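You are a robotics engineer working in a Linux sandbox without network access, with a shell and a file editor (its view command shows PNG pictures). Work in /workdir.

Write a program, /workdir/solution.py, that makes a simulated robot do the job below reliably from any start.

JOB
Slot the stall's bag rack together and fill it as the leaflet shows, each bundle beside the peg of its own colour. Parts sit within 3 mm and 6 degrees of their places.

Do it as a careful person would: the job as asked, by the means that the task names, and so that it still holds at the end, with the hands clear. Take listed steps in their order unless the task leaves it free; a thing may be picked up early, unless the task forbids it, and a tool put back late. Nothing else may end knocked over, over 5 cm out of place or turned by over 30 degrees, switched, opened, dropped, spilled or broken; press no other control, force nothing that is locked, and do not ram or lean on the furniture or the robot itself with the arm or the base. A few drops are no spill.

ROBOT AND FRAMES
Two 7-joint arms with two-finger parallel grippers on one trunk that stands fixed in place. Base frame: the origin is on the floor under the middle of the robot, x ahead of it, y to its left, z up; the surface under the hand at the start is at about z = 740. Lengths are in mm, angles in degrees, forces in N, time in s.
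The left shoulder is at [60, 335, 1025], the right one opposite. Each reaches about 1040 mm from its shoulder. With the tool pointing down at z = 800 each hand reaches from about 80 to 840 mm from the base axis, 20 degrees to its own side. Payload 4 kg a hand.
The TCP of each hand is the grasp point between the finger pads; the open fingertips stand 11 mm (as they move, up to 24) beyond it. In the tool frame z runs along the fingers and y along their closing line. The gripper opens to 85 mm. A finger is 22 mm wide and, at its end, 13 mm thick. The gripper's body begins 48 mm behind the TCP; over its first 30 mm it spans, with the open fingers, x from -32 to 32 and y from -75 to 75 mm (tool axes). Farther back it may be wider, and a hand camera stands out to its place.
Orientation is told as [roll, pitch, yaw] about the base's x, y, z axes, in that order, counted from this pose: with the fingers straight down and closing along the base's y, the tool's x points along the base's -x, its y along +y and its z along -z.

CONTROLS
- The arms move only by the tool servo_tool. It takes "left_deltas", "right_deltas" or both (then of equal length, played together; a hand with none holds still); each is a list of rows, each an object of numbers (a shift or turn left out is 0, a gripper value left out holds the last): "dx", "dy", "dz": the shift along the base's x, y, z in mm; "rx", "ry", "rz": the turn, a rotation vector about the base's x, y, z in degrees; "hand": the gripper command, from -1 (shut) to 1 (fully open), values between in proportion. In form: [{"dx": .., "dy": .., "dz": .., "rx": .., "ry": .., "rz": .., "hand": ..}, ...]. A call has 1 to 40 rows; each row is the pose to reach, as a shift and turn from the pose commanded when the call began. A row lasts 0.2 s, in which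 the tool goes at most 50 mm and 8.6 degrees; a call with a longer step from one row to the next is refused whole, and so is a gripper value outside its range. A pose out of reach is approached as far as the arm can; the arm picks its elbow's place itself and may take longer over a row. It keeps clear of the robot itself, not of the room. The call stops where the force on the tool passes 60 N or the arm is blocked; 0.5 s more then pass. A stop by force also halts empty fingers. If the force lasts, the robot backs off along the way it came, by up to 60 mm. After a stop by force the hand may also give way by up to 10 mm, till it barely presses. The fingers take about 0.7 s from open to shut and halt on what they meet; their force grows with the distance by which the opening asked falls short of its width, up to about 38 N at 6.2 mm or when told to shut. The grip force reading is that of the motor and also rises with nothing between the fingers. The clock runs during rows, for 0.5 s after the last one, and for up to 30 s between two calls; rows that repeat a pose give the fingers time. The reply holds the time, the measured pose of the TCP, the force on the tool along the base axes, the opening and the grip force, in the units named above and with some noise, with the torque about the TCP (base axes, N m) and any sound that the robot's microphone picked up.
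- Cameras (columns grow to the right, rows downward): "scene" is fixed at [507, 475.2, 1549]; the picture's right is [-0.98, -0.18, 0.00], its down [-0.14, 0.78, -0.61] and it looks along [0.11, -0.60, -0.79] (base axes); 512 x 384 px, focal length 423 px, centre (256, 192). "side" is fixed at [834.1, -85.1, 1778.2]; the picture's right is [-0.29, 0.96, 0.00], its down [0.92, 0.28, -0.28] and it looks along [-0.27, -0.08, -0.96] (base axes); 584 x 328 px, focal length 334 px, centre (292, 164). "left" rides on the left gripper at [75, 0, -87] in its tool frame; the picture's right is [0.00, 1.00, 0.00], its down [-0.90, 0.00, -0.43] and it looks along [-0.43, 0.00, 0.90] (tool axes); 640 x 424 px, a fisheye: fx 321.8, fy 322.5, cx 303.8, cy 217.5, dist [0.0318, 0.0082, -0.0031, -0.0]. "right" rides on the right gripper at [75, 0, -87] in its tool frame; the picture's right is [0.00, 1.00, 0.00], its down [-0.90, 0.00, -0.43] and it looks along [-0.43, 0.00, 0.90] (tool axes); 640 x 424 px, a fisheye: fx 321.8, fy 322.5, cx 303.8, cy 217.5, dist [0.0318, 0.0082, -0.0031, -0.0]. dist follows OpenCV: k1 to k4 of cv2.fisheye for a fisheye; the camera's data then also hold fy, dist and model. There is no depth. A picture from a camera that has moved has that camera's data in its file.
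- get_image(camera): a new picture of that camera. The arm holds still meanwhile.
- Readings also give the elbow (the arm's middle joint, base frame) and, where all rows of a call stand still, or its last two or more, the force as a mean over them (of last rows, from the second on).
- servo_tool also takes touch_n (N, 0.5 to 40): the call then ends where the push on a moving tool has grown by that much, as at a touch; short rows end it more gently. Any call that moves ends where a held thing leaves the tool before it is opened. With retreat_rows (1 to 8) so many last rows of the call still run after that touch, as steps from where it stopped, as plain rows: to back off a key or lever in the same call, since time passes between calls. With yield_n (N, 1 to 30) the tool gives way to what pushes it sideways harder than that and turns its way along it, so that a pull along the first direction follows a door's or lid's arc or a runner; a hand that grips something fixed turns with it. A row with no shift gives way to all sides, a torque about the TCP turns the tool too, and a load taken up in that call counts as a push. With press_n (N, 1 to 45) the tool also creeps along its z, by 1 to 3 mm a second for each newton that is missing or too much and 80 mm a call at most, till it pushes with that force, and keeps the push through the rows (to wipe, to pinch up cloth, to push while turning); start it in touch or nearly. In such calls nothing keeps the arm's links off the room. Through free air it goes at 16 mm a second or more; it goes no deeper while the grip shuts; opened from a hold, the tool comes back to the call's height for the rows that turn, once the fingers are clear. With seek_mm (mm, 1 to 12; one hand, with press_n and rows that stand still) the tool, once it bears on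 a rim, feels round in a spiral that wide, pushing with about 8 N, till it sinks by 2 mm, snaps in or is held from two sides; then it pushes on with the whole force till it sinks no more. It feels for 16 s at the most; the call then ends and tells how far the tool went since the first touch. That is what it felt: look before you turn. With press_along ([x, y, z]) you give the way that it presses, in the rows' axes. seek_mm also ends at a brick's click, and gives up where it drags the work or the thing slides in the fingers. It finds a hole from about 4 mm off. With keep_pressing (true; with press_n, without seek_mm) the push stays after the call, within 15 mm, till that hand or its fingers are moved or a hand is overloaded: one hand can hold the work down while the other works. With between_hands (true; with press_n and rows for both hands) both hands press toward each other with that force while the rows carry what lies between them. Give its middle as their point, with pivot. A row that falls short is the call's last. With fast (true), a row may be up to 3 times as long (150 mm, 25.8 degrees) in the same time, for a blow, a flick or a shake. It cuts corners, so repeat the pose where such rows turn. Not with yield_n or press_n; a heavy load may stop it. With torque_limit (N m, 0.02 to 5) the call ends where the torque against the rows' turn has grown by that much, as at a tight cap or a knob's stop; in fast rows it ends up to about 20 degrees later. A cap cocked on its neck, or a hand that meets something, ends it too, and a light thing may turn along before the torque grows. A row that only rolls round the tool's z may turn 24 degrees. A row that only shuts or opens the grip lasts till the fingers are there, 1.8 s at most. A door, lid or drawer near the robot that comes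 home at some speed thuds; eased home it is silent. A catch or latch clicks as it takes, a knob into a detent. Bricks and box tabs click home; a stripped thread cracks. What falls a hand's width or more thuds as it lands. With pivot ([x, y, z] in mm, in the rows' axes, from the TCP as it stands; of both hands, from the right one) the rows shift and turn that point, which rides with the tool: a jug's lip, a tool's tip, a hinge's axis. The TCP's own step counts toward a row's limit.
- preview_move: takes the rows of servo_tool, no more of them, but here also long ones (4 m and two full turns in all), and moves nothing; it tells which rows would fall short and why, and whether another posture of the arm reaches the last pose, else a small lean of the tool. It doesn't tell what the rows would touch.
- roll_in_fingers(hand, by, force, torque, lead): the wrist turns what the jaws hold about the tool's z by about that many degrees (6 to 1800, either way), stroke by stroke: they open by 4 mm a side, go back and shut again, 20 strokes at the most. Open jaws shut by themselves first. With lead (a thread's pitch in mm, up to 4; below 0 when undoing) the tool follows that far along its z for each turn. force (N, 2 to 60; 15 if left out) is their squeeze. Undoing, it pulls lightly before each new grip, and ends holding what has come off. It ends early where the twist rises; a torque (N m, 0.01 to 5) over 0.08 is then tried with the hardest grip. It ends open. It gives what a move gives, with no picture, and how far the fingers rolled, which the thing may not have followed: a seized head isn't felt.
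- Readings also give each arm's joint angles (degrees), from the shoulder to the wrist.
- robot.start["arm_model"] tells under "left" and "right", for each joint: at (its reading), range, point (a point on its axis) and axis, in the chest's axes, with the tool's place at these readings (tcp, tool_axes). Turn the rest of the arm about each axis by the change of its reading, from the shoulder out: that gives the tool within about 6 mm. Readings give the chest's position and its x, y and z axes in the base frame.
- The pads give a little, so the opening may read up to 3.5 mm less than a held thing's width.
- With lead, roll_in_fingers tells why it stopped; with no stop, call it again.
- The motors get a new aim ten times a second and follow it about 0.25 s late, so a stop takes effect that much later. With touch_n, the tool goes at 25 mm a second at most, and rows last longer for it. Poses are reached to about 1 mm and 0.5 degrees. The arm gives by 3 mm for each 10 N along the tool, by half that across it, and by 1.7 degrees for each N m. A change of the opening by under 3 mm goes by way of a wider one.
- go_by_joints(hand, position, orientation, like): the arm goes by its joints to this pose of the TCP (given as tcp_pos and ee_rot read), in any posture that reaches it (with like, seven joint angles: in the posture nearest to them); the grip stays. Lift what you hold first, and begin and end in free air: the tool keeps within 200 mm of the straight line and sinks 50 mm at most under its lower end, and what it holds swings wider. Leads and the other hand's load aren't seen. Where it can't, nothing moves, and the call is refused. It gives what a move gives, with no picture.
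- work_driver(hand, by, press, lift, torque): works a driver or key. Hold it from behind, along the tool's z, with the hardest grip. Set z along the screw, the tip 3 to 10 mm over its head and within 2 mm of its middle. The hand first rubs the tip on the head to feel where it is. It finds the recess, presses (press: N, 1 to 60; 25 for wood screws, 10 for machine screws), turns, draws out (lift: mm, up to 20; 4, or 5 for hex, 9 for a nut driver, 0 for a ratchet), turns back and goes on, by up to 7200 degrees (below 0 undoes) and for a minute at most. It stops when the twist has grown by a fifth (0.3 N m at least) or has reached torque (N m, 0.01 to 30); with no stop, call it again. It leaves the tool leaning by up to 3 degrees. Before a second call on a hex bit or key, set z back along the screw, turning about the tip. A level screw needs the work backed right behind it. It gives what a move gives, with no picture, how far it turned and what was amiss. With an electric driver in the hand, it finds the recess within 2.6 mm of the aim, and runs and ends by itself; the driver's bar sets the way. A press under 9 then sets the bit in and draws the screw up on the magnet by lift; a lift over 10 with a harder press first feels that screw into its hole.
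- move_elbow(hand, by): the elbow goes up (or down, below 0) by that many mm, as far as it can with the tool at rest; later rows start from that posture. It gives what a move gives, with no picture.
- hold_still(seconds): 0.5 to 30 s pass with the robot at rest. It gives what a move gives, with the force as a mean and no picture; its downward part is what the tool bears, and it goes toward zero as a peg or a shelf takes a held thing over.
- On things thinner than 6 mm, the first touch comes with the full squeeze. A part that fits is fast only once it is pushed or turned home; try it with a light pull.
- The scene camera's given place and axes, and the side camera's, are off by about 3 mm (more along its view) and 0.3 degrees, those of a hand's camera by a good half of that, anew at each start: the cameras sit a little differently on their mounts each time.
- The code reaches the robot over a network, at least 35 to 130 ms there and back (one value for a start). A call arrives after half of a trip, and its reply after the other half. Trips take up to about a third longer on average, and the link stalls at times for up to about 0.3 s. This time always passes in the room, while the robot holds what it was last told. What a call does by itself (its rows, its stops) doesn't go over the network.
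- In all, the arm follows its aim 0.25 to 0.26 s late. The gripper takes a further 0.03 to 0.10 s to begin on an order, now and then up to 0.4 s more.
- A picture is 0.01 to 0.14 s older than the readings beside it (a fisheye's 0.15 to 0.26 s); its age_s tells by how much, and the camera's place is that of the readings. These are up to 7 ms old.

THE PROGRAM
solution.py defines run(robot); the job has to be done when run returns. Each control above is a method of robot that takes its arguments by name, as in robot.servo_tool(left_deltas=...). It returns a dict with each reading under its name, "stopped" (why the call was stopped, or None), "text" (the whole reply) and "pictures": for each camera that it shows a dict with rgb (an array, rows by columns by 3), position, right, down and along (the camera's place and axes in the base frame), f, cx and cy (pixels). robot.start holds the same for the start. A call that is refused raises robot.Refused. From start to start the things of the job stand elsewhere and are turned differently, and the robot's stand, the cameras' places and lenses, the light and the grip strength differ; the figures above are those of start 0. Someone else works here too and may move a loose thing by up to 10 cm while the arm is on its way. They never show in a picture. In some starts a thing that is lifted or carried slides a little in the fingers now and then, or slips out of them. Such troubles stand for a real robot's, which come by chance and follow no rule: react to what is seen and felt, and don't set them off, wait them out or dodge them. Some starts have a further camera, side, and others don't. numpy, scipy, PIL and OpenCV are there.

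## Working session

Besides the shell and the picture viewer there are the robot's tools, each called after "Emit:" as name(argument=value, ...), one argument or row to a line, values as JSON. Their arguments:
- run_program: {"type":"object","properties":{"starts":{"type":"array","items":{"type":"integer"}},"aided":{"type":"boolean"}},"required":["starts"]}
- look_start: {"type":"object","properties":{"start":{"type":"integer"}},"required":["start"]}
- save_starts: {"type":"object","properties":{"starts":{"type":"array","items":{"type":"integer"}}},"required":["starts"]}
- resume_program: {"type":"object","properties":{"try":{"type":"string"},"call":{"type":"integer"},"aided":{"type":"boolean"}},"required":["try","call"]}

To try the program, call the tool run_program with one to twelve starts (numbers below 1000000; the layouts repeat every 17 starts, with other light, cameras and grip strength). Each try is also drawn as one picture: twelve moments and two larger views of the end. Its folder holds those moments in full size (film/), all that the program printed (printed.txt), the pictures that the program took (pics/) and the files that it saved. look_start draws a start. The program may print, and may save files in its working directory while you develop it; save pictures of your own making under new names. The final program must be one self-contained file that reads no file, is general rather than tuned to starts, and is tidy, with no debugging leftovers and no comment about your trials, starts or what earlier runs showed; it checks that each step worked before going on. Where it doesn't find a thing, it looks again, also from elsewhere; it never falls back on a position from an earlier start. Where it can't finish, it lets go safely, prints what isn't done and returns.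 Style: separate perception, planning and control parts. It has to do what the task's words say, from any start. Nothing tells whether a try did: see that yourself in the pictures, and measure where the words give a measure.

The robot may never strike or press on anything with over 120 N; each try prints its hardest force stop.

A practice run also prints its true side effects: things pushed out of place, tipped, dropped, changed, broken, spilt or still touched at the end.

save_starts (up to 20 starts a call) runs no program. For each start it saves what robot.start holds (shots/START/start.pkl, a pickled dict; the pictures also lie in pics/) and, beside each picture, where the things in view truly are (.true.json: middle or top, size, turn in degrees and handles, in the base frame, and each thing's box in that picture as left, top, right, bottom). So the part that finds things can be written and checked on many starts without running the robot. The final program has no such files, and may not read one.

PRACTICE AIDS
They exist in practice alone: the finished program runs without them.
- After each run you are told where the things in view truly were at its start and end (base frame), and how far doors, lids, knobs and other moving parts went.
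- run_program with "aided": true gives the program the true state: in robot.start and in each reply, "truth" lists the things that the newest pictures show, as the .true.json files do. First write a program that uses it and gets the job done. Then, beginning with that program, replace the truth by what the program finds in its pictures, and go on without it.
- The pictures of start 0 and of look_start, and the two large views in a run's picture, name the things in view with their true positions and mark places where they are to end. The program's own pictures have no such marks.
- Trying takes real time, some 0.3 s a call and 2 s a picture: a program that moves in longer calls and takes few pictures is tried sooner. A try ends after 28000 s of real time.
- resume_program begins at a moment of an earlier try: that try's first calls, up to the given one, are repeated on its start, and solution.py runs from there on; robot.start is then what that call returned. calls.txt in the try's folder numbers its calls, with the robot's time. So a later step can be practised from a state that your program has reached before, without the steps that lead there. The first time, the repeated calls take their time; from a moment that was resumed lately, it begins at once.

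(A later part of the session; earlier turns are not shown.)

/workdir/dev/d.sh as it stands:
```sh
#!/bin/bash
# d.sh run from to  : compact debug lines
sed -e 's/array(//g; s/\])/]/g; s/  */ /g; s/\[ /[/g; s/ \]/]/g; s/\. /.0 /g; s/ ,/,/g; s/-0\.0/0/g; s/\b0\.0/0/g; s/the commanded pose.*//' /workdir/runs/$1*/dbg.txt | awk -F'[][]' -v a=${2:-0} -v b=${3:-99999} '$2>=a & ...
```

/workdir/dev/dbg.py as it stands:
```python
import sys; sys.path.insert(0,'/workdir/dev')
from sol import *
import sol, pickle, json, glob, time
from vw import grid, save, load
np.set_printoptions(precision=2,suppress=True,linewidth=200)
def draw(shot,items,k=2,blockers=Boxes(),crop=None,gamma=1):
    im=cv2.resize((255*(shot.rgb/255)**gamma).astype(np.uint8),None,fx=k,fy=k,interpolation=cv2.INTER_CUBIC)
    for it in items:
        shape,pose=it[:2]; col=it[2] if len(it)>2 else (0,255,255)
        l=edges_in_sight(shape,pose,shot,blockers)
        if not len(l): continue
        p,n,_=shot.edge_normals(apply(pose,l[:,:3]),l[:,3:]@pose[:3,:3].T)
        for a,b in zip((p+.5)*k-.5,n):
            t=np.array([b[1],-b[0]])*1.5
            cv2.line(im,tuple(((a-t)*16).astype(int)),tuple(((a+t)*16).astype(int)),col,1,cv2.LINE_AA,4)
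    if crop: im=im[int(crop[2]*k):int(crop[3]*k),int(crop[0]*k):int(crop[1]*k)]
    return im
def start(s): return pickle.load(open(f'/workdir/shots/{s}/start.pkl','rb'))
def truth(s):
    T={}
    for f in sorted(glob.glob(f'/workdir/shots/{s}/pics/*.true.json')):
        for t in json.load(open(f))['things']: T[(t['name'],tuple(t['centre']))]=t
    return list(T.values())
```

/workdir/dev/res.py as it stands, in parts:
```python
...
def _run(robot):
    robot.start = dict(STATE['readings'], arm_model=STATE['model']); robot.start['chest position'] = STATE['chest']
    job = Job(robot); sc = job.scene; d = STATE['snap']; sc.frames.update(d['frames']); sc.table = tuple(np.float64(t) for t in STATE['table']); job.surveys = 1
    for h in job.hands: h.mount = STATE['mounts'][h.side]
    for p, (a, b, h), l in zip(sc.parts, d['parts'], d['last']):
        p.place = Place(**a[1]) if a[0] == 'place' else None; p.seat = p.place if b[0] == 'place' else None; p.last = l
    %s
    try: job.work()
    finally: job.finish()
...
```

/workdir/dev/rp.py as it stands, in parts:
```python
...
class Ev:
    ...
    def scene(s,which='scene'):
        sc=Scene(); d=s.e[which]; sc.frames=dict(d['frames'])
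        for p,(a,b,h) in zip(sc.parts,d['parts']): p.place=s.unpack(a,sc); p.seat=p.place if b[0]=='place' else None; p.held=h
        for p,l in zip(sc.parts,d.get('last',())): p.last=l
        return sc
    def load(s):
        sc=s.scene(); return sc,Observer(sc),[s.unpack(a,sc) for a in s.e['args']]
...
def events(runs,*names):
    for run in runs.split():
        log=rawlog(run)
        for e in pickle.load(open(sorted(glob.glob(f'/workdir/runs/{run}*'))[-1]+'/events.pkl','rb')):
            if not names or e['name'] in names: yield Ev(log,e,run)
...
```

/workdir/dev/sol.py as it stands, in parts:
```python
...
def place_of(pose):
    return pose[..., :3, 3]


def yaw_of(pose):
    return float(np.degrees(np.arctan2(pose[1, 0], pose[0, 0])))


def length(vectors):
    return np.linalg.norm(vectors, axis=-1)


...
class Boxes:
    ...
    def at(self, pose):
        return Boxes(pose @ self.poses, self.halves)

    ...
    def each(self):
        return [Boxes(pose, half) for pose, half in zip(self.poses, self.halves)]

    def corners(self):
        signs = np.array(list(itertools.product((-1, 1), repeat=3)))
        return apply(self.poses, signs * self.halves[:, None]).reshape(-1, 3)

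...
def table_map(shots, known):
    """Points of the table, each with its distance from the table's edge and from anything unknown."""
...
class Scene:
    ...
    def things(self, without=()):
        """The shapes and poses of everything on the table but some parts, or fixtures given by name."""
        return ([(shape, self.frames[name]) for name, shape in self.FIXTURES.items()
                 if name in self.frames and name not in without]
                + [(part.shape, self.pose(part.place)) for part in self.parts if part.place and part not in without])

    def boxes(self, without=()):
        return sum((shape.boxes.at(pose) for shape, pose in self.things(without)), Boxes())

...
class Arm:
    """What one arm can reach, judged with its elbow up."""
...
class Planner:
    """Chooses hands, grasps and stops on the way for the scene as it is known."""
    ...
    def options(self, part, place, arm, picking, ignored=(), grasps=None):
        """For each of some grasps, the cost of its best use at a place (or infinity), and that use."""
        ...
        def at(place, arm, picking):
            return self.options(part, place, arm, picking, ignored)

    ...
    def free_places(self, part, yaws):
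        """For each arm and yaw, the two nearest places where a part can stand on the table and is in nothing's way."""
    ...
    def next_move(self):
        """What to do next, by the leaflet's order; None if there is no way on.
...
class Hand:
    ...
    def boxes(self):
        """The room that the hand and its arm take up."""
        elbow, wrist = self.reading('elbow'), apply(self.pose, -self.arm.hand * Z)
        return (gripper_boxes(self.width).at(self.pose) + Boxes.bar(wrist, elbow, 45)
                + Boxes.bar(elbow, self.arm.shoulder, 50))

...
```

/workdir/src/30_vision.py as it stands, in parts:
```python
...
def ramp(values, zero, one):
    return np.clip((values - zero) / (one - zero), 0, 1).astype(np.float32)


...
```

```bash
cd /workdir; sed -n 276,462p src/55_plan.py
```

```text
    def variants(self, part, place, picking):
        """The part's poses in the grip at a place, with their costs and drops.

        The closing fingers can tip a plate within its slot. A bundle can be tipped in its bay, so that a finger fits
        between it and its neighbour; else it is let go a little above its seat, and must then be held near its middle.
        """
        shape, local = part.shape, place.local
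        if picking and place.frame == 'stand':
            pivot = shift(z=7 - shape.size[2] / 2)
            foot = level(*place_of(local @ pivot), yaw_of(local))
            return [(foot @ turn(X, lean) @ inv(pivot), abs(lean), 0.0) for lean in (0, -2.5, 2.5, -4.5, 4.5)]
        if picking or shape is not BUNDLE or not place.depth:
            return [(local, 0.0, 0.0)]
        edges = [(shift(*shape.size / 2 * (0, side, -1)), -2.5 * side) for side in (1, -1)]
        return ([(local, 0.0, 0.0)] + [(local @ edge @ turn(X, lean) @ inv(edge), 1.0, 0.0) for edge, lean in edges]
                + [(local, 2 + 0.5 * drop, drop) for drop in np.arange(9.0, 40.0, 3.0)])

    def options(self, part, place, arm, picking, ignored=(), grasps=None):
        """For each of some grasps, the cost of its best use at a place (or infinity), and that use."""
        grasps, frame = grasps or GRASPS[part.shape], self.scene.frames[place.frame]
        rescue = grasps.rescue
        variants = [(pose @ turned, cost, drop) for turned in grasps.symmetries
                    for pose, cost, drop in ([(place.local, 0.0, 0.0)] if rescue else self.variants(part, place, picking))]
        tools = np.array([shift(z=drop) @ frame @ local for local, _, drop in variants])[:, None] @ grasps.poses
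        margins = np.minimum(arm.margin(tools), arm.margin(shift(z=place.depth + 12) @ tools))
        if rescue:
            margins = np.minimum(margins, arm.margin(tools @ shift(z=-APPROACH)))
        margins[arm.margin(arm.pulled_in(shift(z=place.depth + 60) @ tools), strict=False) < 0] = 0
        costs = (np.array([cost for _, cost, _ in variants])[:, None] + 0.08 * np.maximum(45 - margins, 0)
                 + 0.03 * np.maximum(angle(tools[..., :3, 2], -Z) - 45, 0) + 0.01 * np.maximum(-arm.sign * tools[..., 1, 3], 0))
        flattest = 0.1 if rescue else -0.94 if part.shape is PEG and not picking else -0.3
        costs += np.outer([drop > 0 for _, _, drop in variants], 0.45 * abs(apply(grasps.poses, [PAD_DEPTH * Z])[:, 0, 0]))
        costs[(margins < 1) | (tools[..., 2, 2] > flattest)] = np.inf
        for pose in self.blocked if rescue else ():
            costs[(length(place_of(tools - pose)) < 15) & (length((tools - pose)[..., :3, 2]) < 0.2)
                  & (abs(tools[..., :3, 1] @ pose[:3, 1]) > 0.95)] = np.inf
        others = self.scene.obstacles([part, *ignored]).near(place_of(self.scene.pose(place)), 420)
        live = np.isfinite(costs)
        costs[live] += clearance_cost(gripper_boxes(grasps.width).gaps(tools[live], others, 10.0))
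        live = np.isfinite(costs)
        itself = part.shape.boxes.at(self.scene.pose(place)) if picking and part.shape is not PEG else Boxes()
        widths = np.array(grasps.openings if picking else [grasps.width + grasps.play])
        gaps = np.array([np.minimum(gripper_boxes(width, APPROACH * rescue).gaps(tools[live], others + itself, 10.0),
                                    (width - grasps.width) / 2 if picking else 10.0) for width in widths])
        openings = np.zeros(costs.shape)
        openings[live] = widths[gaps.argmax(0)]
        costs[live] += clearance_cost(gaps.max(0))
        best = costs.argmin(0)
        return costs.min(0), [Option(variants[v][0], openings[v, g], variants[v][2]) for g, v in enumerate(best)]

    def moves(self, part, stops, ignored=()):
        """The cheapest chain of moves that takes a part to one of the last stops, by way of the earlier ones.

        The stops are given as lists of places; the search takes in one more list at a time, from the last.
        """
        grasps = GRASPS[part.shape]

        @cache
        def at(place, arm, picking):
            return self.options(part, place, arm, picking, ignored)

        def hop(source, target):
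            found = []
            for arm in self.arms:
                pick_costs, picks = at(source, arm, True)
                if np.isfinite(pick_costs).any():
                    put_costs, puts = at(target, arm, False)
                    costs = pick_costs + put_costs + grasps.costs + self.wear(part, arm, grasps.poses)
                    g = costs.argmin()
                    found.append(Move(part, arm, grasps.poses[g], grasps.width, costs[g], picks[g], target, puts[g]))
            return cheapest(found)

        def best_chain(source, onward):
            return min(([move, *rest] for target, rest in onward if (move := hop(source, target))),
                       key=cost_of, default=None)

        if part.place.awry or not any(np.isfinite(at(part.place, arm, True)[0]).any() for arm in self.arms):
            return self.rescue(part, ignored, False)
        onward = [(place, []) for place in stops[-1]]
        for places in stops[-2::-1]:
            if (chain := best_chain(part.place, onward)) and cost_of(chain) < 45:
                return chain
            onward += [(place, chain) for place in places if (chain := best_chain(place, onward))]
        stored = part.place.frame in ('bar', 'stand') and part.place.depth > 6 and self.scene.pose(part.place)[2, 2] > 0.97
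        return best_chain(part.place, onward) or self.rescue(part, ignored, stored)

    def rescues(self, part):
        """The grasps for a fallen part; those with no width leave it unknown how the part is then held."""
        scene = self.scene
        return RESCUES[part.shape] + (snatches(scene.pose(part.place), scene.frames['rack']) if part.shape is PEG else [])

    def rescue(self, part, ignored, stored):
        """A chain that takes a part up by any grasp from which there is a way on, or else snatches it.

        For a part that is well stored already, only a way to its seat is of any use.
        """
        found = []
        for grasps, arm in itertools.product(self.rescues(part), self.arms):
            costs, picks = self.options(part, part.place, arm, True, ignored, grasps)
            costs += grasps.costs + self.wear(part, arm, grasps.poses)
            costs += [100 if not grasps.width else 0 if usual(pose) else 6 for pose in grasps.poses]
            found += [Move(part, arm, grasps.poses[g], grasps.width, costs[g], picks[g])
                      for g in np.flatnonzero(np.isfinite(costs))]
        (seats, stops), best = self.destinations(part) if found else ([], []), None
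        for move in sorted((move for move in found if move.width), key=lambda move: move.cost)[:60]:
            if best and best[1].cost < 60 and move.cost > best[0].cost + 3:
                break
            if onward := self.onward(part, move.arm, move.grasp, move.width, places=(seats, [] if stored else stops)):
                to_rack = not onward.target or onward.target.frame == 'rack'
                onward.cost += 50 * (part.shape not in (BUNDLE, PEG) and part in self.scene.due() and not to_rack)
                best = min(best, [move, onward], key=cost_of)
        snatch = cheapest(move for move in found if not move.width and not stored)
        return best or (snatch and [snatch])

    def slides(self, part):
        """The free ways along which a part could be slid, each with the more cost the less it opens the part up."""
        scene, pose = self.scene, self.scene.pose(part.place)
        body, others = part.shape.boxes.at(pose), scene.obstacles([part]).near(place_of(pose), 450)
        tools = [(gripper_boxes(grasps.openings[0]), (pose @ grasps.poses)[(pose @ grasps.poses)[:, 2, 2] < -0.5])
                 for grasps in self.rescues(part)]
        stride = sum(len(poses) for _, poses in tools) // 150 + 1
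        lengthwise = yaw_of(pose @ turn(Y, 90 * (part.shape in (PEG, POST))))
        runs = np.arange(0.0, 50 + 0.8 * part.shape.size.max(), 5.0)
        found = []
        for heading in range(0, 360, 15):
            moves = np.array([shift(*apply(turn(Z, lengthwise + heading), run * X)) for run in runs])
            gaps = body.gaps(moves, others, 2.0)
            free = (gaps > min(gaps[0], 0) - 3) & (scene.room_at(place_of(moves @ pose)) > 25)
            ways = []
            for move in moves[np.minimum.accumulate(free) & (runs > 15)][::-3]:
                count = sum(np.sum(hand.gaps(move @ poses[::stride], others, 3.0) > 2) for hand, poses in tools if len(poses))
                ways.append((40 / (count + 1) + length(place_of(move)) / 25 + 3 * (heading % 180 > 0), place_of(move)))
            found += sorted(ways, key=lambda way: way[0])[:2]
        return sorted(found, key=lambda way: way[0])

    def shove(self, part):
        """A chain of one move, in which the shut fingers slide a fallen part out of a corner."""
        scene, pose = self.scene, self.scene.pose(part.place)
        if not (part.place.awry or part.shape is PEG and (part.place.frame == 'table' or pose[2, 2] < 0.9)):
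            return None
        others, hand, found = scene.obstacles([part]).near(place_of(pose), 450), gripper_boxes(0, APPROACH), []
        for (cost, slide), drag in itertools.product(self.slides(part), (False, True)):
            if found and cost + 14 * drag > cheapest(found).cost:
                continue
            starts, run = nudges(part.shape, pose, unit(slide), others, drag), slide + RUN_UP * unit(slide) * (not drag)
            paths = np.array([shift(*share * run) for share in np.linspace(0, 1, int(length(run) / 12) + 2)])[:, None] @ starts
            gaps = hand.gaps(paths.reshape(-1, 4, 4), others, 10.0).reshape(paths.shape[:2]).min(0)
            aside = length(np.cross(apply(starts, [finger_reach(0) * Z])[:, 0] - place_of(pose), unit(slide)))
            for arm in self.arms if len(starts) else ():
                costs = (cost + 14 * drag + aside / 8 + clearance_cost(gaps) / 2 + angle(starts[:, :3, 2], -Z) / 15
                         + 2 * self.wear(part, arm, inv(pose) @ starts))
                costs[arm.margin(paths).min(0) < 1] = np.inf
                if np.isfinite(costs.min()):
                    found.append(Move(part, arm, inv(pose) @ starts[costs.argmin()], 0.0, costs.min(), slide=run, drag=drag))
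        return [cheapest(found)] if found else None

    def centre(self, part):
        """A chain of one move, in which the shut fingers push a bundle by its end to the middle of its own bay."""
        scene, seat = self.scene, seats_for(part)[0]
        meant = scene.pose(seat)
        offset = apply(inv(meant), place_of(scene.pose(part.place)))
        if part.shape is not BUNDLE or part.place.awry or length(offset) > 8:
            return None
        end, tilts = np.sign(offset[0]), np.tile((0, -12, 12, -24, 24), 2)
        poses = np.array([pinch(end * (BUNDLE.size[0] / 2 + FINGER), BUNDLE.size[2] / 2 - 16, tilt, yaw)
                          for tilt, yaw in zip(tilts, np.repeat((90, -90), 5))]) @ shift(z=-finger_reach(0))
        slide = -end * RUN_UP * meant[:3, 0]
        costs = abs(tilts) / 12 + clearance_cost(gripper_boxes(0).gaps(meant @ poses, scene.obstacles([part]), 10.0))
        move = cheapest(Move(part, arm, pose, 0.0, cost + 0.08 * max(45 - margin, 0), target=seat, slide=slide)
                        for arm in self.arms for pose, cost, margin in zip(poses, costs, arm.margin(meant @ poses))
                        if margin > 1)
        return move and [move]

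    def destinations(self, part):
        """The seats and the stops that a held part may be taken to, as lists of places, best first."""
        return [[seat] for seat in self.seats(part) if part in self.scene.due()], self.stops_for(part)[::-1]

    def onward(self, part, arm, grasp, width, regrip=False, places=None):
        """Where a held part can go: to its seat, to a stop, or to either of them by way of the other hand."""
        held = GRASPS[part.shape].only(grasp, width)
        seats, stops = places or self.destinations(part)
        to_seat, to_stop = (self.set_down, seats), (self.set_down, stops)
        by_hand = (self.hand_over, seats + stops)
        if by_stem(part, grasp):
            ways = [by_hand]
        elif part.shape is PEG:
```

```bash
cd /workdir/dev; W=175 ./d.sh 024_start140 0 130| grep -v 'register\|band' | sed 's/np.float64//' | tail -70 | cut -c1-150
```

```text
[23] missing [] ['table', 'rack', 'leaflet', 'bar', 'stand']
[23] MOVE red bundle right pick ('table', [730.0, -410.0, 792.0], (0, (0))) pad [0 0 32.] [0 0 -1.] 1 t 51.5
[26] confirm red bundle (0.67, 61, [-0.1, 0.7, 0.1, 0, 0, -0.1])
[29] width 34.0
[35] in hand red bundle 153 (0.54, [-0.1, -0.8, -0.]) (0.65, [0.2, -2.0, 0.6]) SLID
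[35] change [0.7 0 -2.0 0.1 -0.6 -0.]
[38] in hand red bundle 146 (0.67, [0.2, 0.4, -0.1]) (0.66, [0.3, 0.4, -0.3]) 
[38] change [0 0 0.4 0.1 0.1 -0.]
[40] servo right [-0.3 -0.1 -9.3 0.2 0 0.4] [-0.4 -0.8 -3.1] stopped in row 9 (right hand): the force on the tool changed by as much as was asked; the
[40] short -2.7 [-0.2 0 -2.7]
[42] in hand red bundle 142 (0.68, [0.2, 0.9, -0.2]) (0.67, [0.3, 1.0, -0.3]) 
[42] home True [0.4 -0.1 -1.8 -0.1 -0.2 -0.4]
[46] verify red bundle 0.64 182 [-0.3 0.5 -0.7 -0.1 0.1 -0.5]
[46] MOVE orange bundle right pick None pad [0 0 32.] [0 0 -1.] 0 t 127.0
[49] confirm orange bundle (0.85, 75, [-0.6, 1.0, -0.2, 0, 0.1, -0.3])
[52] sounded [-0.5 -0.5 9.7 0.1 0.1 -0.1] 6.2
[54] width 33.9
[59] examine orange bundle 0 (0.69, 167, [1.2, -0.7, 1.0, 0, -0.5, -0.4])
[59] way round [21.3 21.3]
[59] MOVE orange bundle right ('rack', [0, 0, 52.0], (0, (0))) pad [0 -1.0 30.] [0 0 -1.] 0 t 190.1
[67] in hand orange bundle 168 (0.72, [0.2, -0.1, -0.]) (0.72, [0.3, -0.2, -0.1]) 
[67] change [0.3 -1.6 -1.5 0.1 0 0.2]
[70] in hand orange bundle 171 (0.67, [0.2, -0.1, -0.1]) (0.64, [0.2, 0.1, -0.4]) 
[70] change [-0.6 0 -0.5 0.1 0.1 0.1]
[72] servo right [0.6 0.7 -10.2 0.2 0.1 -0.1] [0.5 0.4 -2.8] stopped in row 9 (right hand): the force on the tool changed by as much as was asked; the
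[72] short -1.8 [0.7 0.6 -1.8]
[74] in hand orange bundle 140 (0.64, [0.1, 0, -0.1]) (0.63, [0.2, 0, -0.2]) 
[74] home True [-0.1 0.7 -1.4 -0.2 0 -0.]
[78] verify orange bundle 0.73 179 [-1.3 0.3 -0.9 0 -0.2 -0.6]
[78] MOVE orange bundle left pick None pad [0 0 32.] [0 0 -1.] 0 t 247.6
[83] confirm orange bundle (0.56, 75, [-4.3, 0.3, -0.2, 0, 0.1, 0.1])
[86] sounded [0.2 1.3 8.8 0.2 0 -0.1] 6.2
[88] width 33.8
[94] examine orange bundle 0 (0.77, 171, [3.1, -0.7, -3.4, -0.4, 0, -0.2])
[94] way round [17.6 17.6]
[94] MOVE orange bundle left ('rack', [0, -50.0, 52.0], (0, (0))) pad [-4.0 0 34.] [0 0 -1.] 0 t 294.5
[102] in hand orange bundle 156 (0.78, [0.2, -0.1, -0.]) (0.79, [0.2, -0.1, -0.1]) 
[102] change [0.8 -1.1 2.6 0.1 0 -0.5]
[105] in hand orange bundle 149 (0.77, [-0.2, 0.2, 0.]) (0.77, [-0.2, 0.3, 0.1]) 
[105] change [0.6 -0.2 0.6 0 0 0.2]
[107] servo left [1.0 -1.3 -13.3 0.3 0 0.2] [-0.4 -0.6 -2.8] stopped in row 7 (left hand): the force on the tool changed by as much as was asked; the 
[107] short 1.3 [1.3 -1.0 1.3]
[109] in hand orange bundle 149 (0.75, [-0., 0., -0.]) (0.76, [-0., 0., -0.]) 
[109] home True [-1.0 -1.3 0.7 -0.2 0 -0.3]
[113] verify orange bundle 0.85 213 [1.0 0.7 0.3 0 0 0.]
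[113] MOVE orange bundle left pick None pad [0 0 32.] [0 0 -1.] 0 t 335.3
[115] confirm orange bundle (0.68, 75, [0.7, 0.4, 0.2, 0, 0, -0.3])
[118] sounded [-0.3 0.7 8.9 0 -0.3 0.] 6.2
[120] width 34.3
[124] examine orange bundle 0 (0.6, 163, [-2.8, -0.6, 1.0, -1.6, 3.4, -0.7])
[124] way round [15.6 15.6]
[124] MOVE orange bundle left ('rack', [0, -50.0, 52.0], (0, (0))) pad [2.0 0 28.] [0.1 0 -1.] 0 t 356.9
[129] in hand orange bundle 162 (0.59, [0.2, -0.4, -0.2]) (0.6, [0.7, -1.2, -1.3]) 
[129] change [-1.2 1.1 0.9 0.1 -0.2 -0.1]
 if len(s.log) > CAP[0]: CAP[0] += 40; raise RuntimeError('STOP')
```

```bash
cd /workdir/dev; export OMP_NUM_THREADS=1; cat wrap.py | head -90; cat /workdir/src/40_scene.py; grep -n "def table_map" -A32 /workdir/src/35_find.py
```

```text
import pickle, traceback, time
np.set_printoptions(precision=2, suppress=True, linewidth=200)
_run = run
EVENTS = []; CAP = [1150]
def _pack(v, scene):
    if isinstance(v, Shot): return ('shot', v._i, v.pose, v.robot_boxes.poses, v.robot_boxes.halves)
    if isinstance(v, Part): return ('part', scene.parts.index(v))
    if isinstance(v, Boxes): return ('boxes', v.poses, v.halves)
    if isinstance(v, Place): return ('place', dict(v.__dict__))
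    if isinstance(v, Match): return ('match', dict(v.__dict__))
    if isinstance(v, Shape): return ('shape', v.name)
    if isinstance(v, list): return ('list', [_pack(x, scene) for x in v])
    return ('raw', copy.deepcopy(v))
def _snap(scene):
    return dict(frames=dict(scene.frames), parts=[(_pack(p.place, scene), _pack(p.seat, scene), p.held) for p in scene.parts], last=[p.last for p in scene.parts])
def _spy(index):
    init = Shot.__init__
    def shot_init(self, picture, *a, **k):
        init(self, picture, *a, **k); self._i = picture.get('_i')
    Shot.__init__ = shot_init
    depth = [0]
    for name, f in list(vars(Observer).items()):
        if callable(f) and not name.startswith('_'):
            def g(self, *a, _f=f, _n=name, **k):
                e = None
                if depth[0] == 0:
                    e = dict(i=index(), name=_n, args=[_pack(x, self.scene) for x in a], kw={n: _pack(x, self.scene) for n, x in k.items()}, scene=_snap(self.scene))
                    EVENTS.append(e)
                depth[0] += 1
                try: r = _f(self, *a, **k)
                finally: depth[0] -= 1
                if e: e['after'] = _snap(self.scene)
                return r
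            setattr(Observer, name, g)
class Recorder:
    def __init__(s, robot):
        s._r = robot; s.start = robot.start; s.Refused = robot.Refused; s.log = []; s.n = 0; s.f = open('log00.pkl', 'wb'); s._add(('start', {}, s._slim(robot.start)))
    def _add(s, e):
        pickle.dump(e, s.f); s.f.flush(); s.log.append(None)
        if s.f.tell() > 30e6: s.n += 1; s.f = open('log%02d.pkl' % s.n, 'wb')
    def _slim(s, rep):
        for k, p in (rep.get('pictures') or {}).items(): p['_i'] = (len(s.log), k)
        rep = dict(rep)
        if rep.get('pictures'):
            rep['pictures'] = {k: dict(p, rgb=cv2.imencode('.png', np.asarray(p['rgb'], np.uint8), [cv2.IMWRITE_PNG_COMPRESSION, 1])[1]) for k, p in rep['pictures'].items()}
        return rep
    def __getattr__(s, name):
        def call(**kw):
            if len(s.log) > CAP[0]: CAP[0] += 40; raise RuntimeError('STOP')
            rep = getattr(s._r, name)(**kw)
            s._add((name, kw, s._slim(rep)))
            return rep
        return call
def run(robot):
    import builtins
    rec = Recorder(robot); out = open('dbg.txt', 'w')
    _spy(lambda: len(rec.log) - 1)
    def pr(*a, **k):
        builtins.print('[%d]' % (len(rec.log) - 1), *a, file=out, flush=True)
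        if not str(a[0]).startswith(('  ', 'MOVE', 'missing')): builtins.print(*a)
    globals()['print'] = pr
    t0 = time.time()
    try:
        _run(rec)
    except Exception:
        pr('CRASH', traceback.format_exc()[-900:])
    finally:
        pr('real', round(time.time() - t0), 'cpu', round(time.process_time()), 'calls', len(rec.log))
        pickle.dump(EVENTS, open('events.pkl', 'wb'))


# ======================================================================================================
# What is known about the table
# ======================================================================================================

@dataclass(eq=False)
class Place:
    """A place for a part, in one of the scene's frames."""
    frame: str
    local: np.ndarray
    depth: float = 0.0                # how far the part sinks in between other things
    awry: bool = False                # the part has fallen there, and does not stand as such parts do


@dataclass(eq=False)
class Part:
    shape: Shape
    colour: str
    place: Place = None               # None while it is held or lost
    seat: Place = None                # the seat in the rack that it fills
    held: bool = False
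    last: np.ndarray = None           # its pose when it was lost
    nudges: int = 0                   # how often it has been pushed toward the middle of its bay

    def __str__(self):
        return f'{self.colour} {self.shape.name}' if self.shape in (PEG, BUNDLE) else self.shape.name


def seats_for(part):
    """The seats in the rack that a part may fill."""
    def seat(x, y, foot, depth):
        middle = -PEG.TIP if part.shape is PEG else part.shape.size[2] / 2
        return Place('rack', level(x, y, foot + middle, 90 * (part.shape is SIDE)), depth)

    if part.shape is SIDE:
        return [seat(x, 0, -SOCKET_DEPTH, SOCKET_DEPTH) for x in (GROOVE_X, -GROOVE_X)]
    if part.shape is WALL:
        return [seat(0, y, 0, SIDE.size[2] - SOCKET_DEPTH) for y in WALL_Y]
    if part.shape is POST:
        return [seat(x, POST_Y, -SOCKET_DEPTH, SOCKET_DEPTH) for x in (-POST_X, POST_X)]
    if part.shape is SIGN:
        depth = POST_SLOT + SIGN_NOTCH
        return [seat(0, POST_Y, POST.size[2] - SOCKET_DEPTH - depth, depth)]
    y = BAY_Y[COLOURS.index(part.colour)]
    return [seat(PEG_X, y, -SOCKET_DEPTH, SOCKET_DEPTH) if part.shape is PEG else seat(0, y, 0, WALL.size[2])]


class Scene:
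    FIXTURES = {'rack': BASE, 'bar': BAR, 'stand': STAND, 'leaflet': LEAFLET}

    def __init__(self):
        self.frames = {'table': np.eye(4)}
        self.parts = ([Part(SIDE, 'teal') for _ in range(2)] + [Part(WALL, 'wood') for _ in WALL_Y]
                      + [Part(PEG, colour) for colour in COLOURS] + [Part(POST, 'wood') for _ in range(2)]
                      + [Part(SIGN, 'orange')] + [Part(BUNDLE, colour) for colour in COLOURS])
        self.table = np.zeros((0, 3)), np.zeros(0)

    def all(self, shape):
        return [part for part in self.parts if part.shape is shape]

    def missing(self, shape):
        return [part for part in self.all(shape) if not part.place and not part.held]

    def due(self):
        """The parts that the leaflet's present step still asks for."""
        waiting = [part for part in self.parts if not part.seat]
        return [part for part in waiting if part.shape is waiting[0].shape]

    def middle(self):
        """The middle of the base, or of the workspace as long as the base has not been found."""
        if 'rack' not in self.frames:
            return shift(*np.reshape(WORKSPACE, (2, 2)).mean(1), TABLE)
        return BASE.boxes.at(self.frames['rack']).poses[0]

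    def on_rack(self, part):
        x, y, _ = apply(inv(self.frames['rack']), place_of(self.pose(part.place))) if part.place else (np.inf,) * 3
        return BASE_OUTLINE[0] < x < BASE_OUTLINE[1] and BASE_OUTLINE[2] < y < BASE_OUTLINE[3]

    def plates(self):
        return [part for part in self.parts if part.shape in (SIDE, WALL, SIGN)]

    def pose(self, place):
        return self.frames[place.frame] @ place.local

    def place_at(self, part, pose):
        """A part's pose as a place: in the frame of the fixture in which it stands, if there is one."""
        shape = part.shape
        lifted = np.array([shift(z=z) @ pose for z in np.arange(0, 3.1, 0.5)])
        pose = lifted[np.argmax(shape.boxes.gaps(lifted, self.floors()) > -0.3)]
        body, lean = shape.boxes.at(pose), angle(pose[:3, 2], Z)
        bottom = body.heights()[0].min()
        beside = [box.heights()[1][0] for box in self.boxes([part, 'leaflet']).each()
                  if body.gaps(np.eye(4)[None], box)[0] < 5]
        depth = float(np.clip(max(beside, default=0) - bottom, 0, 70))
        upright = shape is PEG or lean < (4 if shape in (POST, BUNDLE) else 12)
        foot = apply(pose, [(0, 0, shape.boxes.heights()[0].min())])
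        for name in {PEG: ('rack', 'bar'), POST: ('rack', 'bar'), BUNDLE: ('rack',)}.get(shape, ('stand',)):
            if upright and name in self.frames:
                gap = self.FIXTURES[name].boxes.at(self.frames[name]).distances(foot).min()
                if gap < 3 and (depth > 6 or shape in (PEG, BUNDLE)):
                    return Place(name, inv(self.frames[name]) @ pose, depth)
        standing = shape is PEG or (shape in (POST, BUNDLE) and upright and bottom < TABLE + 4)
        return Place('table', pose, depth, awry=not standing)

    def lose(self, part, pose=None):
        part.last = self.pose(part.place) if pose is None else pose
        part.place, part.seat, part.held = None, None, False

    def stored(self, name):
        return [part for part in self.parts if part.place and part.place.frame == name]

    def forget(self, name):
        for part in self.stored(name):
            part.place = None
        del self.frames[name]

    def fast(self, name):
        """The parts that stand in a fixture without play."""
        return [part for part in self.stored(name) if part.shape in (SIDE, WALL, POST) and (part.seat or name == 'bar')]

    def model(self, name):
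        """A fixture together with the parts that stand fast in it, as one shape."""
        return assembly([(self.FIXTURES[name], np.eye(4))] + [(part.shape, part.place.local) for part in self.fast(name)])

    def things(self, without=()):
        """The shapes and poses of everything on the table but some parts, or fixtures given by name."""
        return ([(shape, self.frames[name]) for name, shape in self.FIXTURES.items()
                 if name in self.frames and name not in without]
                + [(part.shape, self.pose(part.place)) for part in self.parts if part.place and part not in without])

    def boxes(self, without=()):
        return sum((shape.boxes.at(pose) for shape, pose in self.things(without)), Boxes())

    def room_at(self, spots):
        """How far spots lie from the table's edge and from anything unknown."""
        points, room = self.table
        cells = np.clip(np.round((spots - points[0])[..., :2] / 5), 0, (points[-1] - points[0])[:2] / 5).astype(int)
        return room.reshape(-1, int(np.ptp(points[:, 0]) / 5) + 1)[cells[..., 1], cells[..., 0]]

    def floors(self):
        return Boxes.spanning((0, 1500, -1500, 1500, TABLE - 100, TABLE)) + self.boxes([*self.parts, 'leaflet'])

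    def obstacles(self, without=()):
        """What a hand has to keep clear of; it may come very near to the surfaces that parts rest on."""
        return self.floors().at(shift(z=-1.5)) + self.boxes([*without, 'rack', 'bar', 'stand'])

    def lookalikes(self, peg):
        """The things that show a peg's colour too."""
        others = [part for part in self.parts if part is peg or part.colour != peg.colour]
        return self.boxes([*others, 'rack', 'bar', 'stand']).grown(2.5)

    def vacant(self, places, part=None):
        """Those of some places that are empty, but for a part that lies awry there."""
        taken = self.boxes([*self.FIXTURES, *([part] if part and part.place and part.place.awry else [])])
        return [place for place in places
                if place.frame in self.frames and taken.distances(place_of(self.pose(place))[None]).min(initial=99) > 5]

    def open_seats(self, part):
        taken = [other.seat.local for other in self.parts if other.seat and other is not part]
        return [seat for seat in seats_for(part) if all(distance(seat.local, local) > 1 for local in taken)]
179:def table_map(shots, known):
180-    """Points of the table, each with its distance from the table's edge and from anything unknown."""
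181-    def bare(shot):
182-        return ramp(length(shot.tones[..., :2]), 0.13, 0.09) * ramp(abs(shot.tones[..., 2] + 0.12), 0.45, 0.35)
183-
184-    plan = Plan(WORKSPACE, TABLE, 5.0)
185-    points = plan.points.reshape(-1, 3)
186-    taken = (known.distances(points + Z).min(1) < 12).reshape(plan.points.shape[:2])
187-    free = cv2.medianBlur(np.uint8((plan.blend(shots, bare, known) > 0.55) | taken), 5)
188-    return points, ndimage.distance_transform_edt(np.pad(free, 1))[1:-1, 1:-1].ravel() * plan.cell
189-
190-
191-def find_table_edge(table, shots, known):
192-    """The table's frame, from where its map begins and from the edge that the pictures show there."""
193-    points, room = table
194-    inner = points[room > 30]
195-    x, y = np.transpose([(inner[inner[:, 1] == y, 0].min() - 32, y) for y in np.unique(inner[:, 1])])
196-    guess = level(np.median(x), y.min() + 450, TABLE)
197-    guess = sweep(TOP, guess, shots, (21, 0, 0, 0, 0, 4), (1.5, 1, 1, 1, 1, 0.25), known)
198-    return best_of([fit(TOP, guess, shots, np.array([3, 0, 0, 0, 0, 0.3]), known)], 0.4, 60)
199-
200-
201-class PegView:
202-    """The rays that pass close by a place, each with the likelihood that it shows a peg's colour."""
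203-
204-    def __init__(self, colour, centre, shots, blockers, lookalikes):
205-        grid = np.stack(np.meshgrid(*[np.arange(-34, 35, 2.0)] * 2), -1).reshape(-1, 2)
206-        grid = grid[length(grid) < 33]
207-        self.blockers, self.eyes, rows = blockers, [shot.eye for shot in shots], []
208-        for index, shot in enumerate(shots):
209-            points = apply(shift(*centre) @ turn(swing(Z, shot.eye - centre)), np.c_[grid, 0 * grid[:, 0]])
210-            points = points[shot.sees(points + 8 * unit(shot.eye - points), blockers.grown(1.0))]
211-            pixels = shot.project(points)[0]
```

```bash
cd /workdir/dev; export OMP_NUM_THREADS=1; cat > /tmp/a2.py <<'E'
import sys; sys.path.insert(0,'/workdir/dev')
from rp import *
import time
evs=list(events('024_start140'))
log=evs[0].log
rs=log[0][2]
arms=[Arm(s,rs['arm_model'][s],np.array(rs['chest position'])) for s in ('left','right')]
fm=[e for e in evs if e.name=='find_missing']
tabs=[]
for e in fm[:2]:
    sc,ob,args=e.load(); sc=e.scene('after'); shots=args[0]
    tab=table_map(shots,sc.boxes()); tabs.append(tab)
    n=int(np.ptp(tab[0][:,0])/5)+1
    im=np.uint8(np.clip(tab[1].reshape(-1,n)*3,0,255)); im=cv2.cvtColor(cv2.resize(im,None,fx=3,fy=3),cv2.COLOR_GRAY2BGR)
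    for shape,pose in sc.things():
        for b in shape.boxes.at(pose).each():
            c=b.corners()[:,:2]; p=cv2.convexHull(np.int32((c-tab[0][0][:2])/5*3)); cv2.polylines(im,[p],True,(0,0,255))
    tabs[-1]=(tab,im)
cv2.imwrite('/workdir/v/a.png',np.hstack([t[1] for t in tabs]))
e=[e for e in evs if e.i==113][-1]
sc=e.scene('after')
for tab,_ in tabs:
    sc.table=tab; pl=Planner(sc,arms); part=sc.parts[-1]
    for p in pl.free_places(part,(0,90)):
        print(place_of(p.local).round(),round(yaw_of(p.local)),[round(float(pl.options(part,p,a,False)[0].min()),1) for a in arms],[round(float(pl.options(part,p,a,True)[0].min()),1) for a in arms])
    m=pl.next_move(); print(m.part,m.target)
E
python3 /tmp/a2.py
```

```text
orange bundle None
[530. 470. 792.] 0 [0.0, inf] [0.0, inf]
[610. 470. 792.] 0 [0.0, inf] [0.0, inf]
orange bundle Place(frame='table', local=array([[  1. ,   0. ,   0. , 530. ],
       [  0. ,   1. ,   0. , 470. ],
       [  0. ,   0. ,   1. , 791.5],
       [  0. ,   0. ,   0. ,   1. ]]), depth=0.0, awry=False)
```

View /workdir/v/a.png

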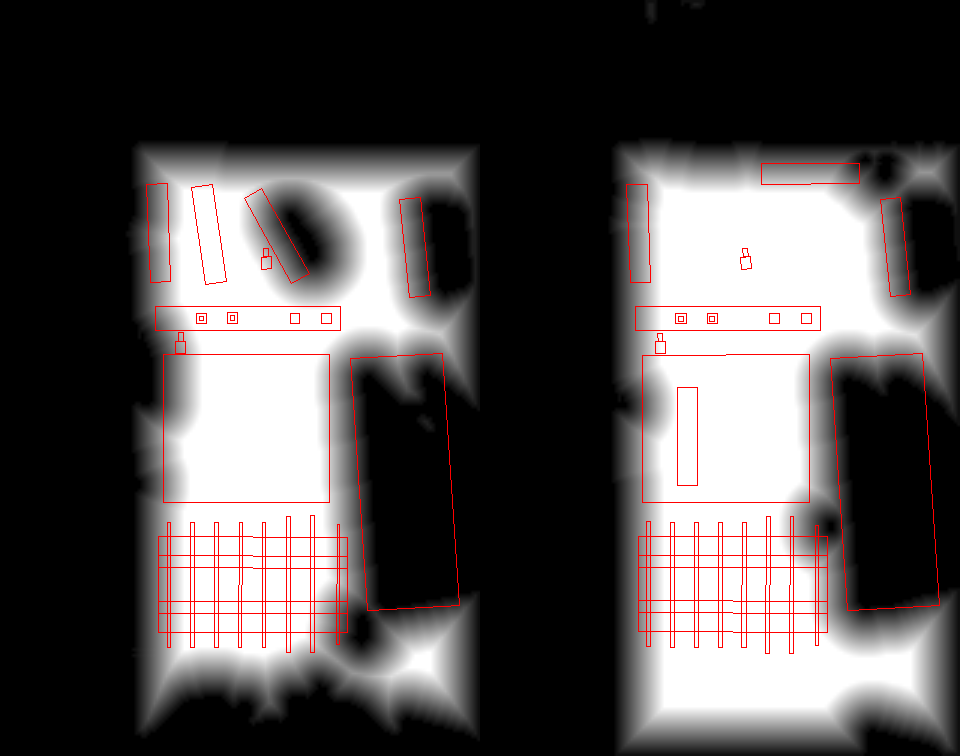

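```bash
cd /workdir/dev; export OMP_NUM_THREADS=1; cat > /tmp/a3.py <<'E'
import sys; sys.path.insert(0,'/workdir/dev')
from rp import *
evs=list(events('024_start140','find_missing'))
rows=[]
for e in evs[:2]:
    sc,ob,args=e.load(); shots=args[0][:4]
    def bare(shot):
        return ramp(length(shot.tones[..., :2]), 0.13, 0.09) * ramp(abs(shot.tones[..., 2] + 0.12), 0.45, 0.35)
    rows.append(np.hstack([cv2.resize(s.rgb,None,fx=.5,fy=.5)[...,::-1] for s in shots]))
    rows.append(np.hstack([cv2.resize(cv2.cvtColor(np.uint8(255*bare(s)),cv2.COLOR_GRAY2BGR),(320,212)) for s in shots]))
cv2.imwrite('/workdir/v/a.png',np.vstack(rows))
E
python3 /tmp/a3.py; sed -n 1,75p /workdir/src/30_vision.py; grep -n "class Plan" -A32 /workdir/src/35_find.py
```

```text
# ======================================================================================================
# Perception: pictures and model fitting
# ======================================================================================================

def sample(image, pixels):
    """Bilinear look-up at any array of (column, row) pairs."""
    flat = pixels.reshape(-1, 2).astype(np.float32)
    padded = np.pad(flat, ((0, -len(flat) % 1024 + 1024), (0, 0))).reshape(-1, 1024, 2)
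    values = cv2.remap(image, padded, None, cv2.INTER_LINEAR, borderMode=cv2.BORDER_REPLICATE)
    return values.reshape(-1, *image.shape[2:])[:len(flat)].reshape(pixels.shape[:-1] + image.shape[2:])


def tones_of(rgb):
    """Log red over green, log blue over green and log brightness, each counted from the table's."""
    logs = np.log(cv2.GaussianBlur(rgb, (0, 0), 0.7) + 8)
    tones = np.dstack([logs[..., 0] - logs[..., 1], logs[..., 2] - logs[..., 1], logs.max(2)])
    few, table = tones[::4, ::4].reshape(-1, 3), np.array([0.08, -0.17, 5.15])
    for reach in (0.16, 0.09):
        near = (length(few[:, :2] - table[:2]) < reach) & (abs(few[:, 2] - table[2]) < 0.45)
        if near.mean() > 0.04:
            table = np.median(few[near], 0)
    tones[..., 2] += 0.2 * ramp(rgb.max(2), 245, 253)                  # clipped pixels are brighter than they read
    return (tones - table).astype(np.float32)


def ramp(values, zero, one):
    return np.clip((values - zero) / (one - zero), 0, 1).astype(np.float32)


def paint_in(tones, colour, faint=False):
    """How likely tones are to show a paint; faint also accepts it mixed with white."""
    hue, least, gloss = PAINTS[colour]
    off_hue = abs(wrap(np.degrees(np.arctan2(tones[..., 1], tones[..., 0])) - hue))
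    saturation = length(tones[..., :2])
    vivid = ramp(saturation + gloss * tones[..., 2], least - 0.07, least + 0.07)
    if faint:
        vivid = ramp(saturation, 0.07, 0.15) * ramp(tones[..., 2], -0.15, 0.05)
    return ramp(off_hue, 32, 22) * vivid * ramp(tones[..., 2], -1.6, -1.3)


class Shot:
    """One picture, with its camera and the parts of the robot that stand in its way."""

    def __init__(self, picture, robot_boxes=Boxes(), pose=None):
        self.rgb = np.asarray(picture['rgb'], np.uint8)
        self.focal = np.array([picture['f'], picture.get('fy', picture['f'])], float)
        self.centre = np.array([picture['cx'], picture['cy']], float)
        self.fisheye = np.array(picture['dist'], float) if picture.get('model') == 'fisheye' else None
        if pose is None:
            axes = np.stack([picture['right'], picture['down'], picture['along']], 1)
            pose = shift(*picture['position']) @ turn(Rotation.from_matrix(axes).as_rotvec(degrees=True))
        self.pose = pose
        apart = robot_boxes.distances(self.eye[None])[0] > 12
        self.robot_boxes = Boxes(robot_boxes.poses[apart], robot_boxes.halves[apart])
        tone = cv2.GaussianBlur(np.log(np.float32(self.rgb) + 40), (0, 0), 0.6)
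        tone += 1.5 * (tone - tone.mean(2, keepdims=True))             # wood differs from wood more in hue than in light
        gx, gy = (cv2.Sobel(tone, cv2.CV_32F, dx, 1 - dx, scale=0.125) for dx in (1, 0))
        self.gradient = [np.int16(np.clip(g, -3, 3) * 1e4) for g in (gx, gy)]
        self.tensor = np.dstack([(gx * gx).sum(2), (gx * gy).sum(2), (gy * gy).sum(2)])
        self.tones = tones_of(np.float32(self.rgb))

    @property
    def eye(self):
        return place_of(self.pose)

    def moved(self, by):
        shot = copy.copy(self)
        shot.pose, shot.robot_boxes = by @ self.pose, self.robot_boxes.at(by)
        return shot

    def project(self, points):
        """Pixels of points in the base frame, and whether they lie within the picture."""
        local = (points - self.eye) @ self.pose[:3, :3]
        across, depth = length(local[..., :2]), local[..., 2]
10:class Plan:
11-    """A level grid over part of the table, onto which pictures are projected as if seen from straight above."""
12-
13-    def __init__(self, area, z, cell):
14-        x0, x1, y0, y1 = area
15-        self.cell, self.z = cell, z
16-        self.points = np.stack(np.meshgrid(np.arange(x0, x1, cell), np.arange(y0, y1, cell), [z]), -1)[:, :, 0]
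17-
18-    def blend(self, shots, layer, blockers=Boxes()):
19-        """The mean over the shots of an image that is made from each, leaving out what the blockers cover."""
20-        total, seen = 0.0, 0.3
21-        for shot in shots:
22-            pixels, inside = shot.project(self.points)
23-            weight = inside * (1 - sample(np.float32(shot.masked | shot.covered(blockers)), pixels))
24-            total, seen = total + weight * sample(layer(shot), pixels), seen + weight
25-        return (total / seen).astype(np.float32)
26-
27-    def search(self, images, score, yaws, count, apart):
28-        """The level poses at which a score peaks.
29-
30-        The score is given one function for each image, which takes a rectangle in the sought thing's axes as
31-        (x, y, half length, half width) and returns the image's mean over it for every place of the thing.
32-        """
33-        rows, columns = self.points.shape[:2]
34-        side = int(np.hypot(rows, columns)) + 2
35-
36-        def means_of(image):
37-            def mean(x, y, half_x, half_y):
38-                size = [2 * int(round(half / self.cell - 0.5)) + 1 for half in (half_x, half_y)]
39-                return np.roll(cv2.blur(image, size), (-round(y / self.cell), -round(x / self.cell)), (0, 1))
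40-            return mean
41-
42-        scores = []
```

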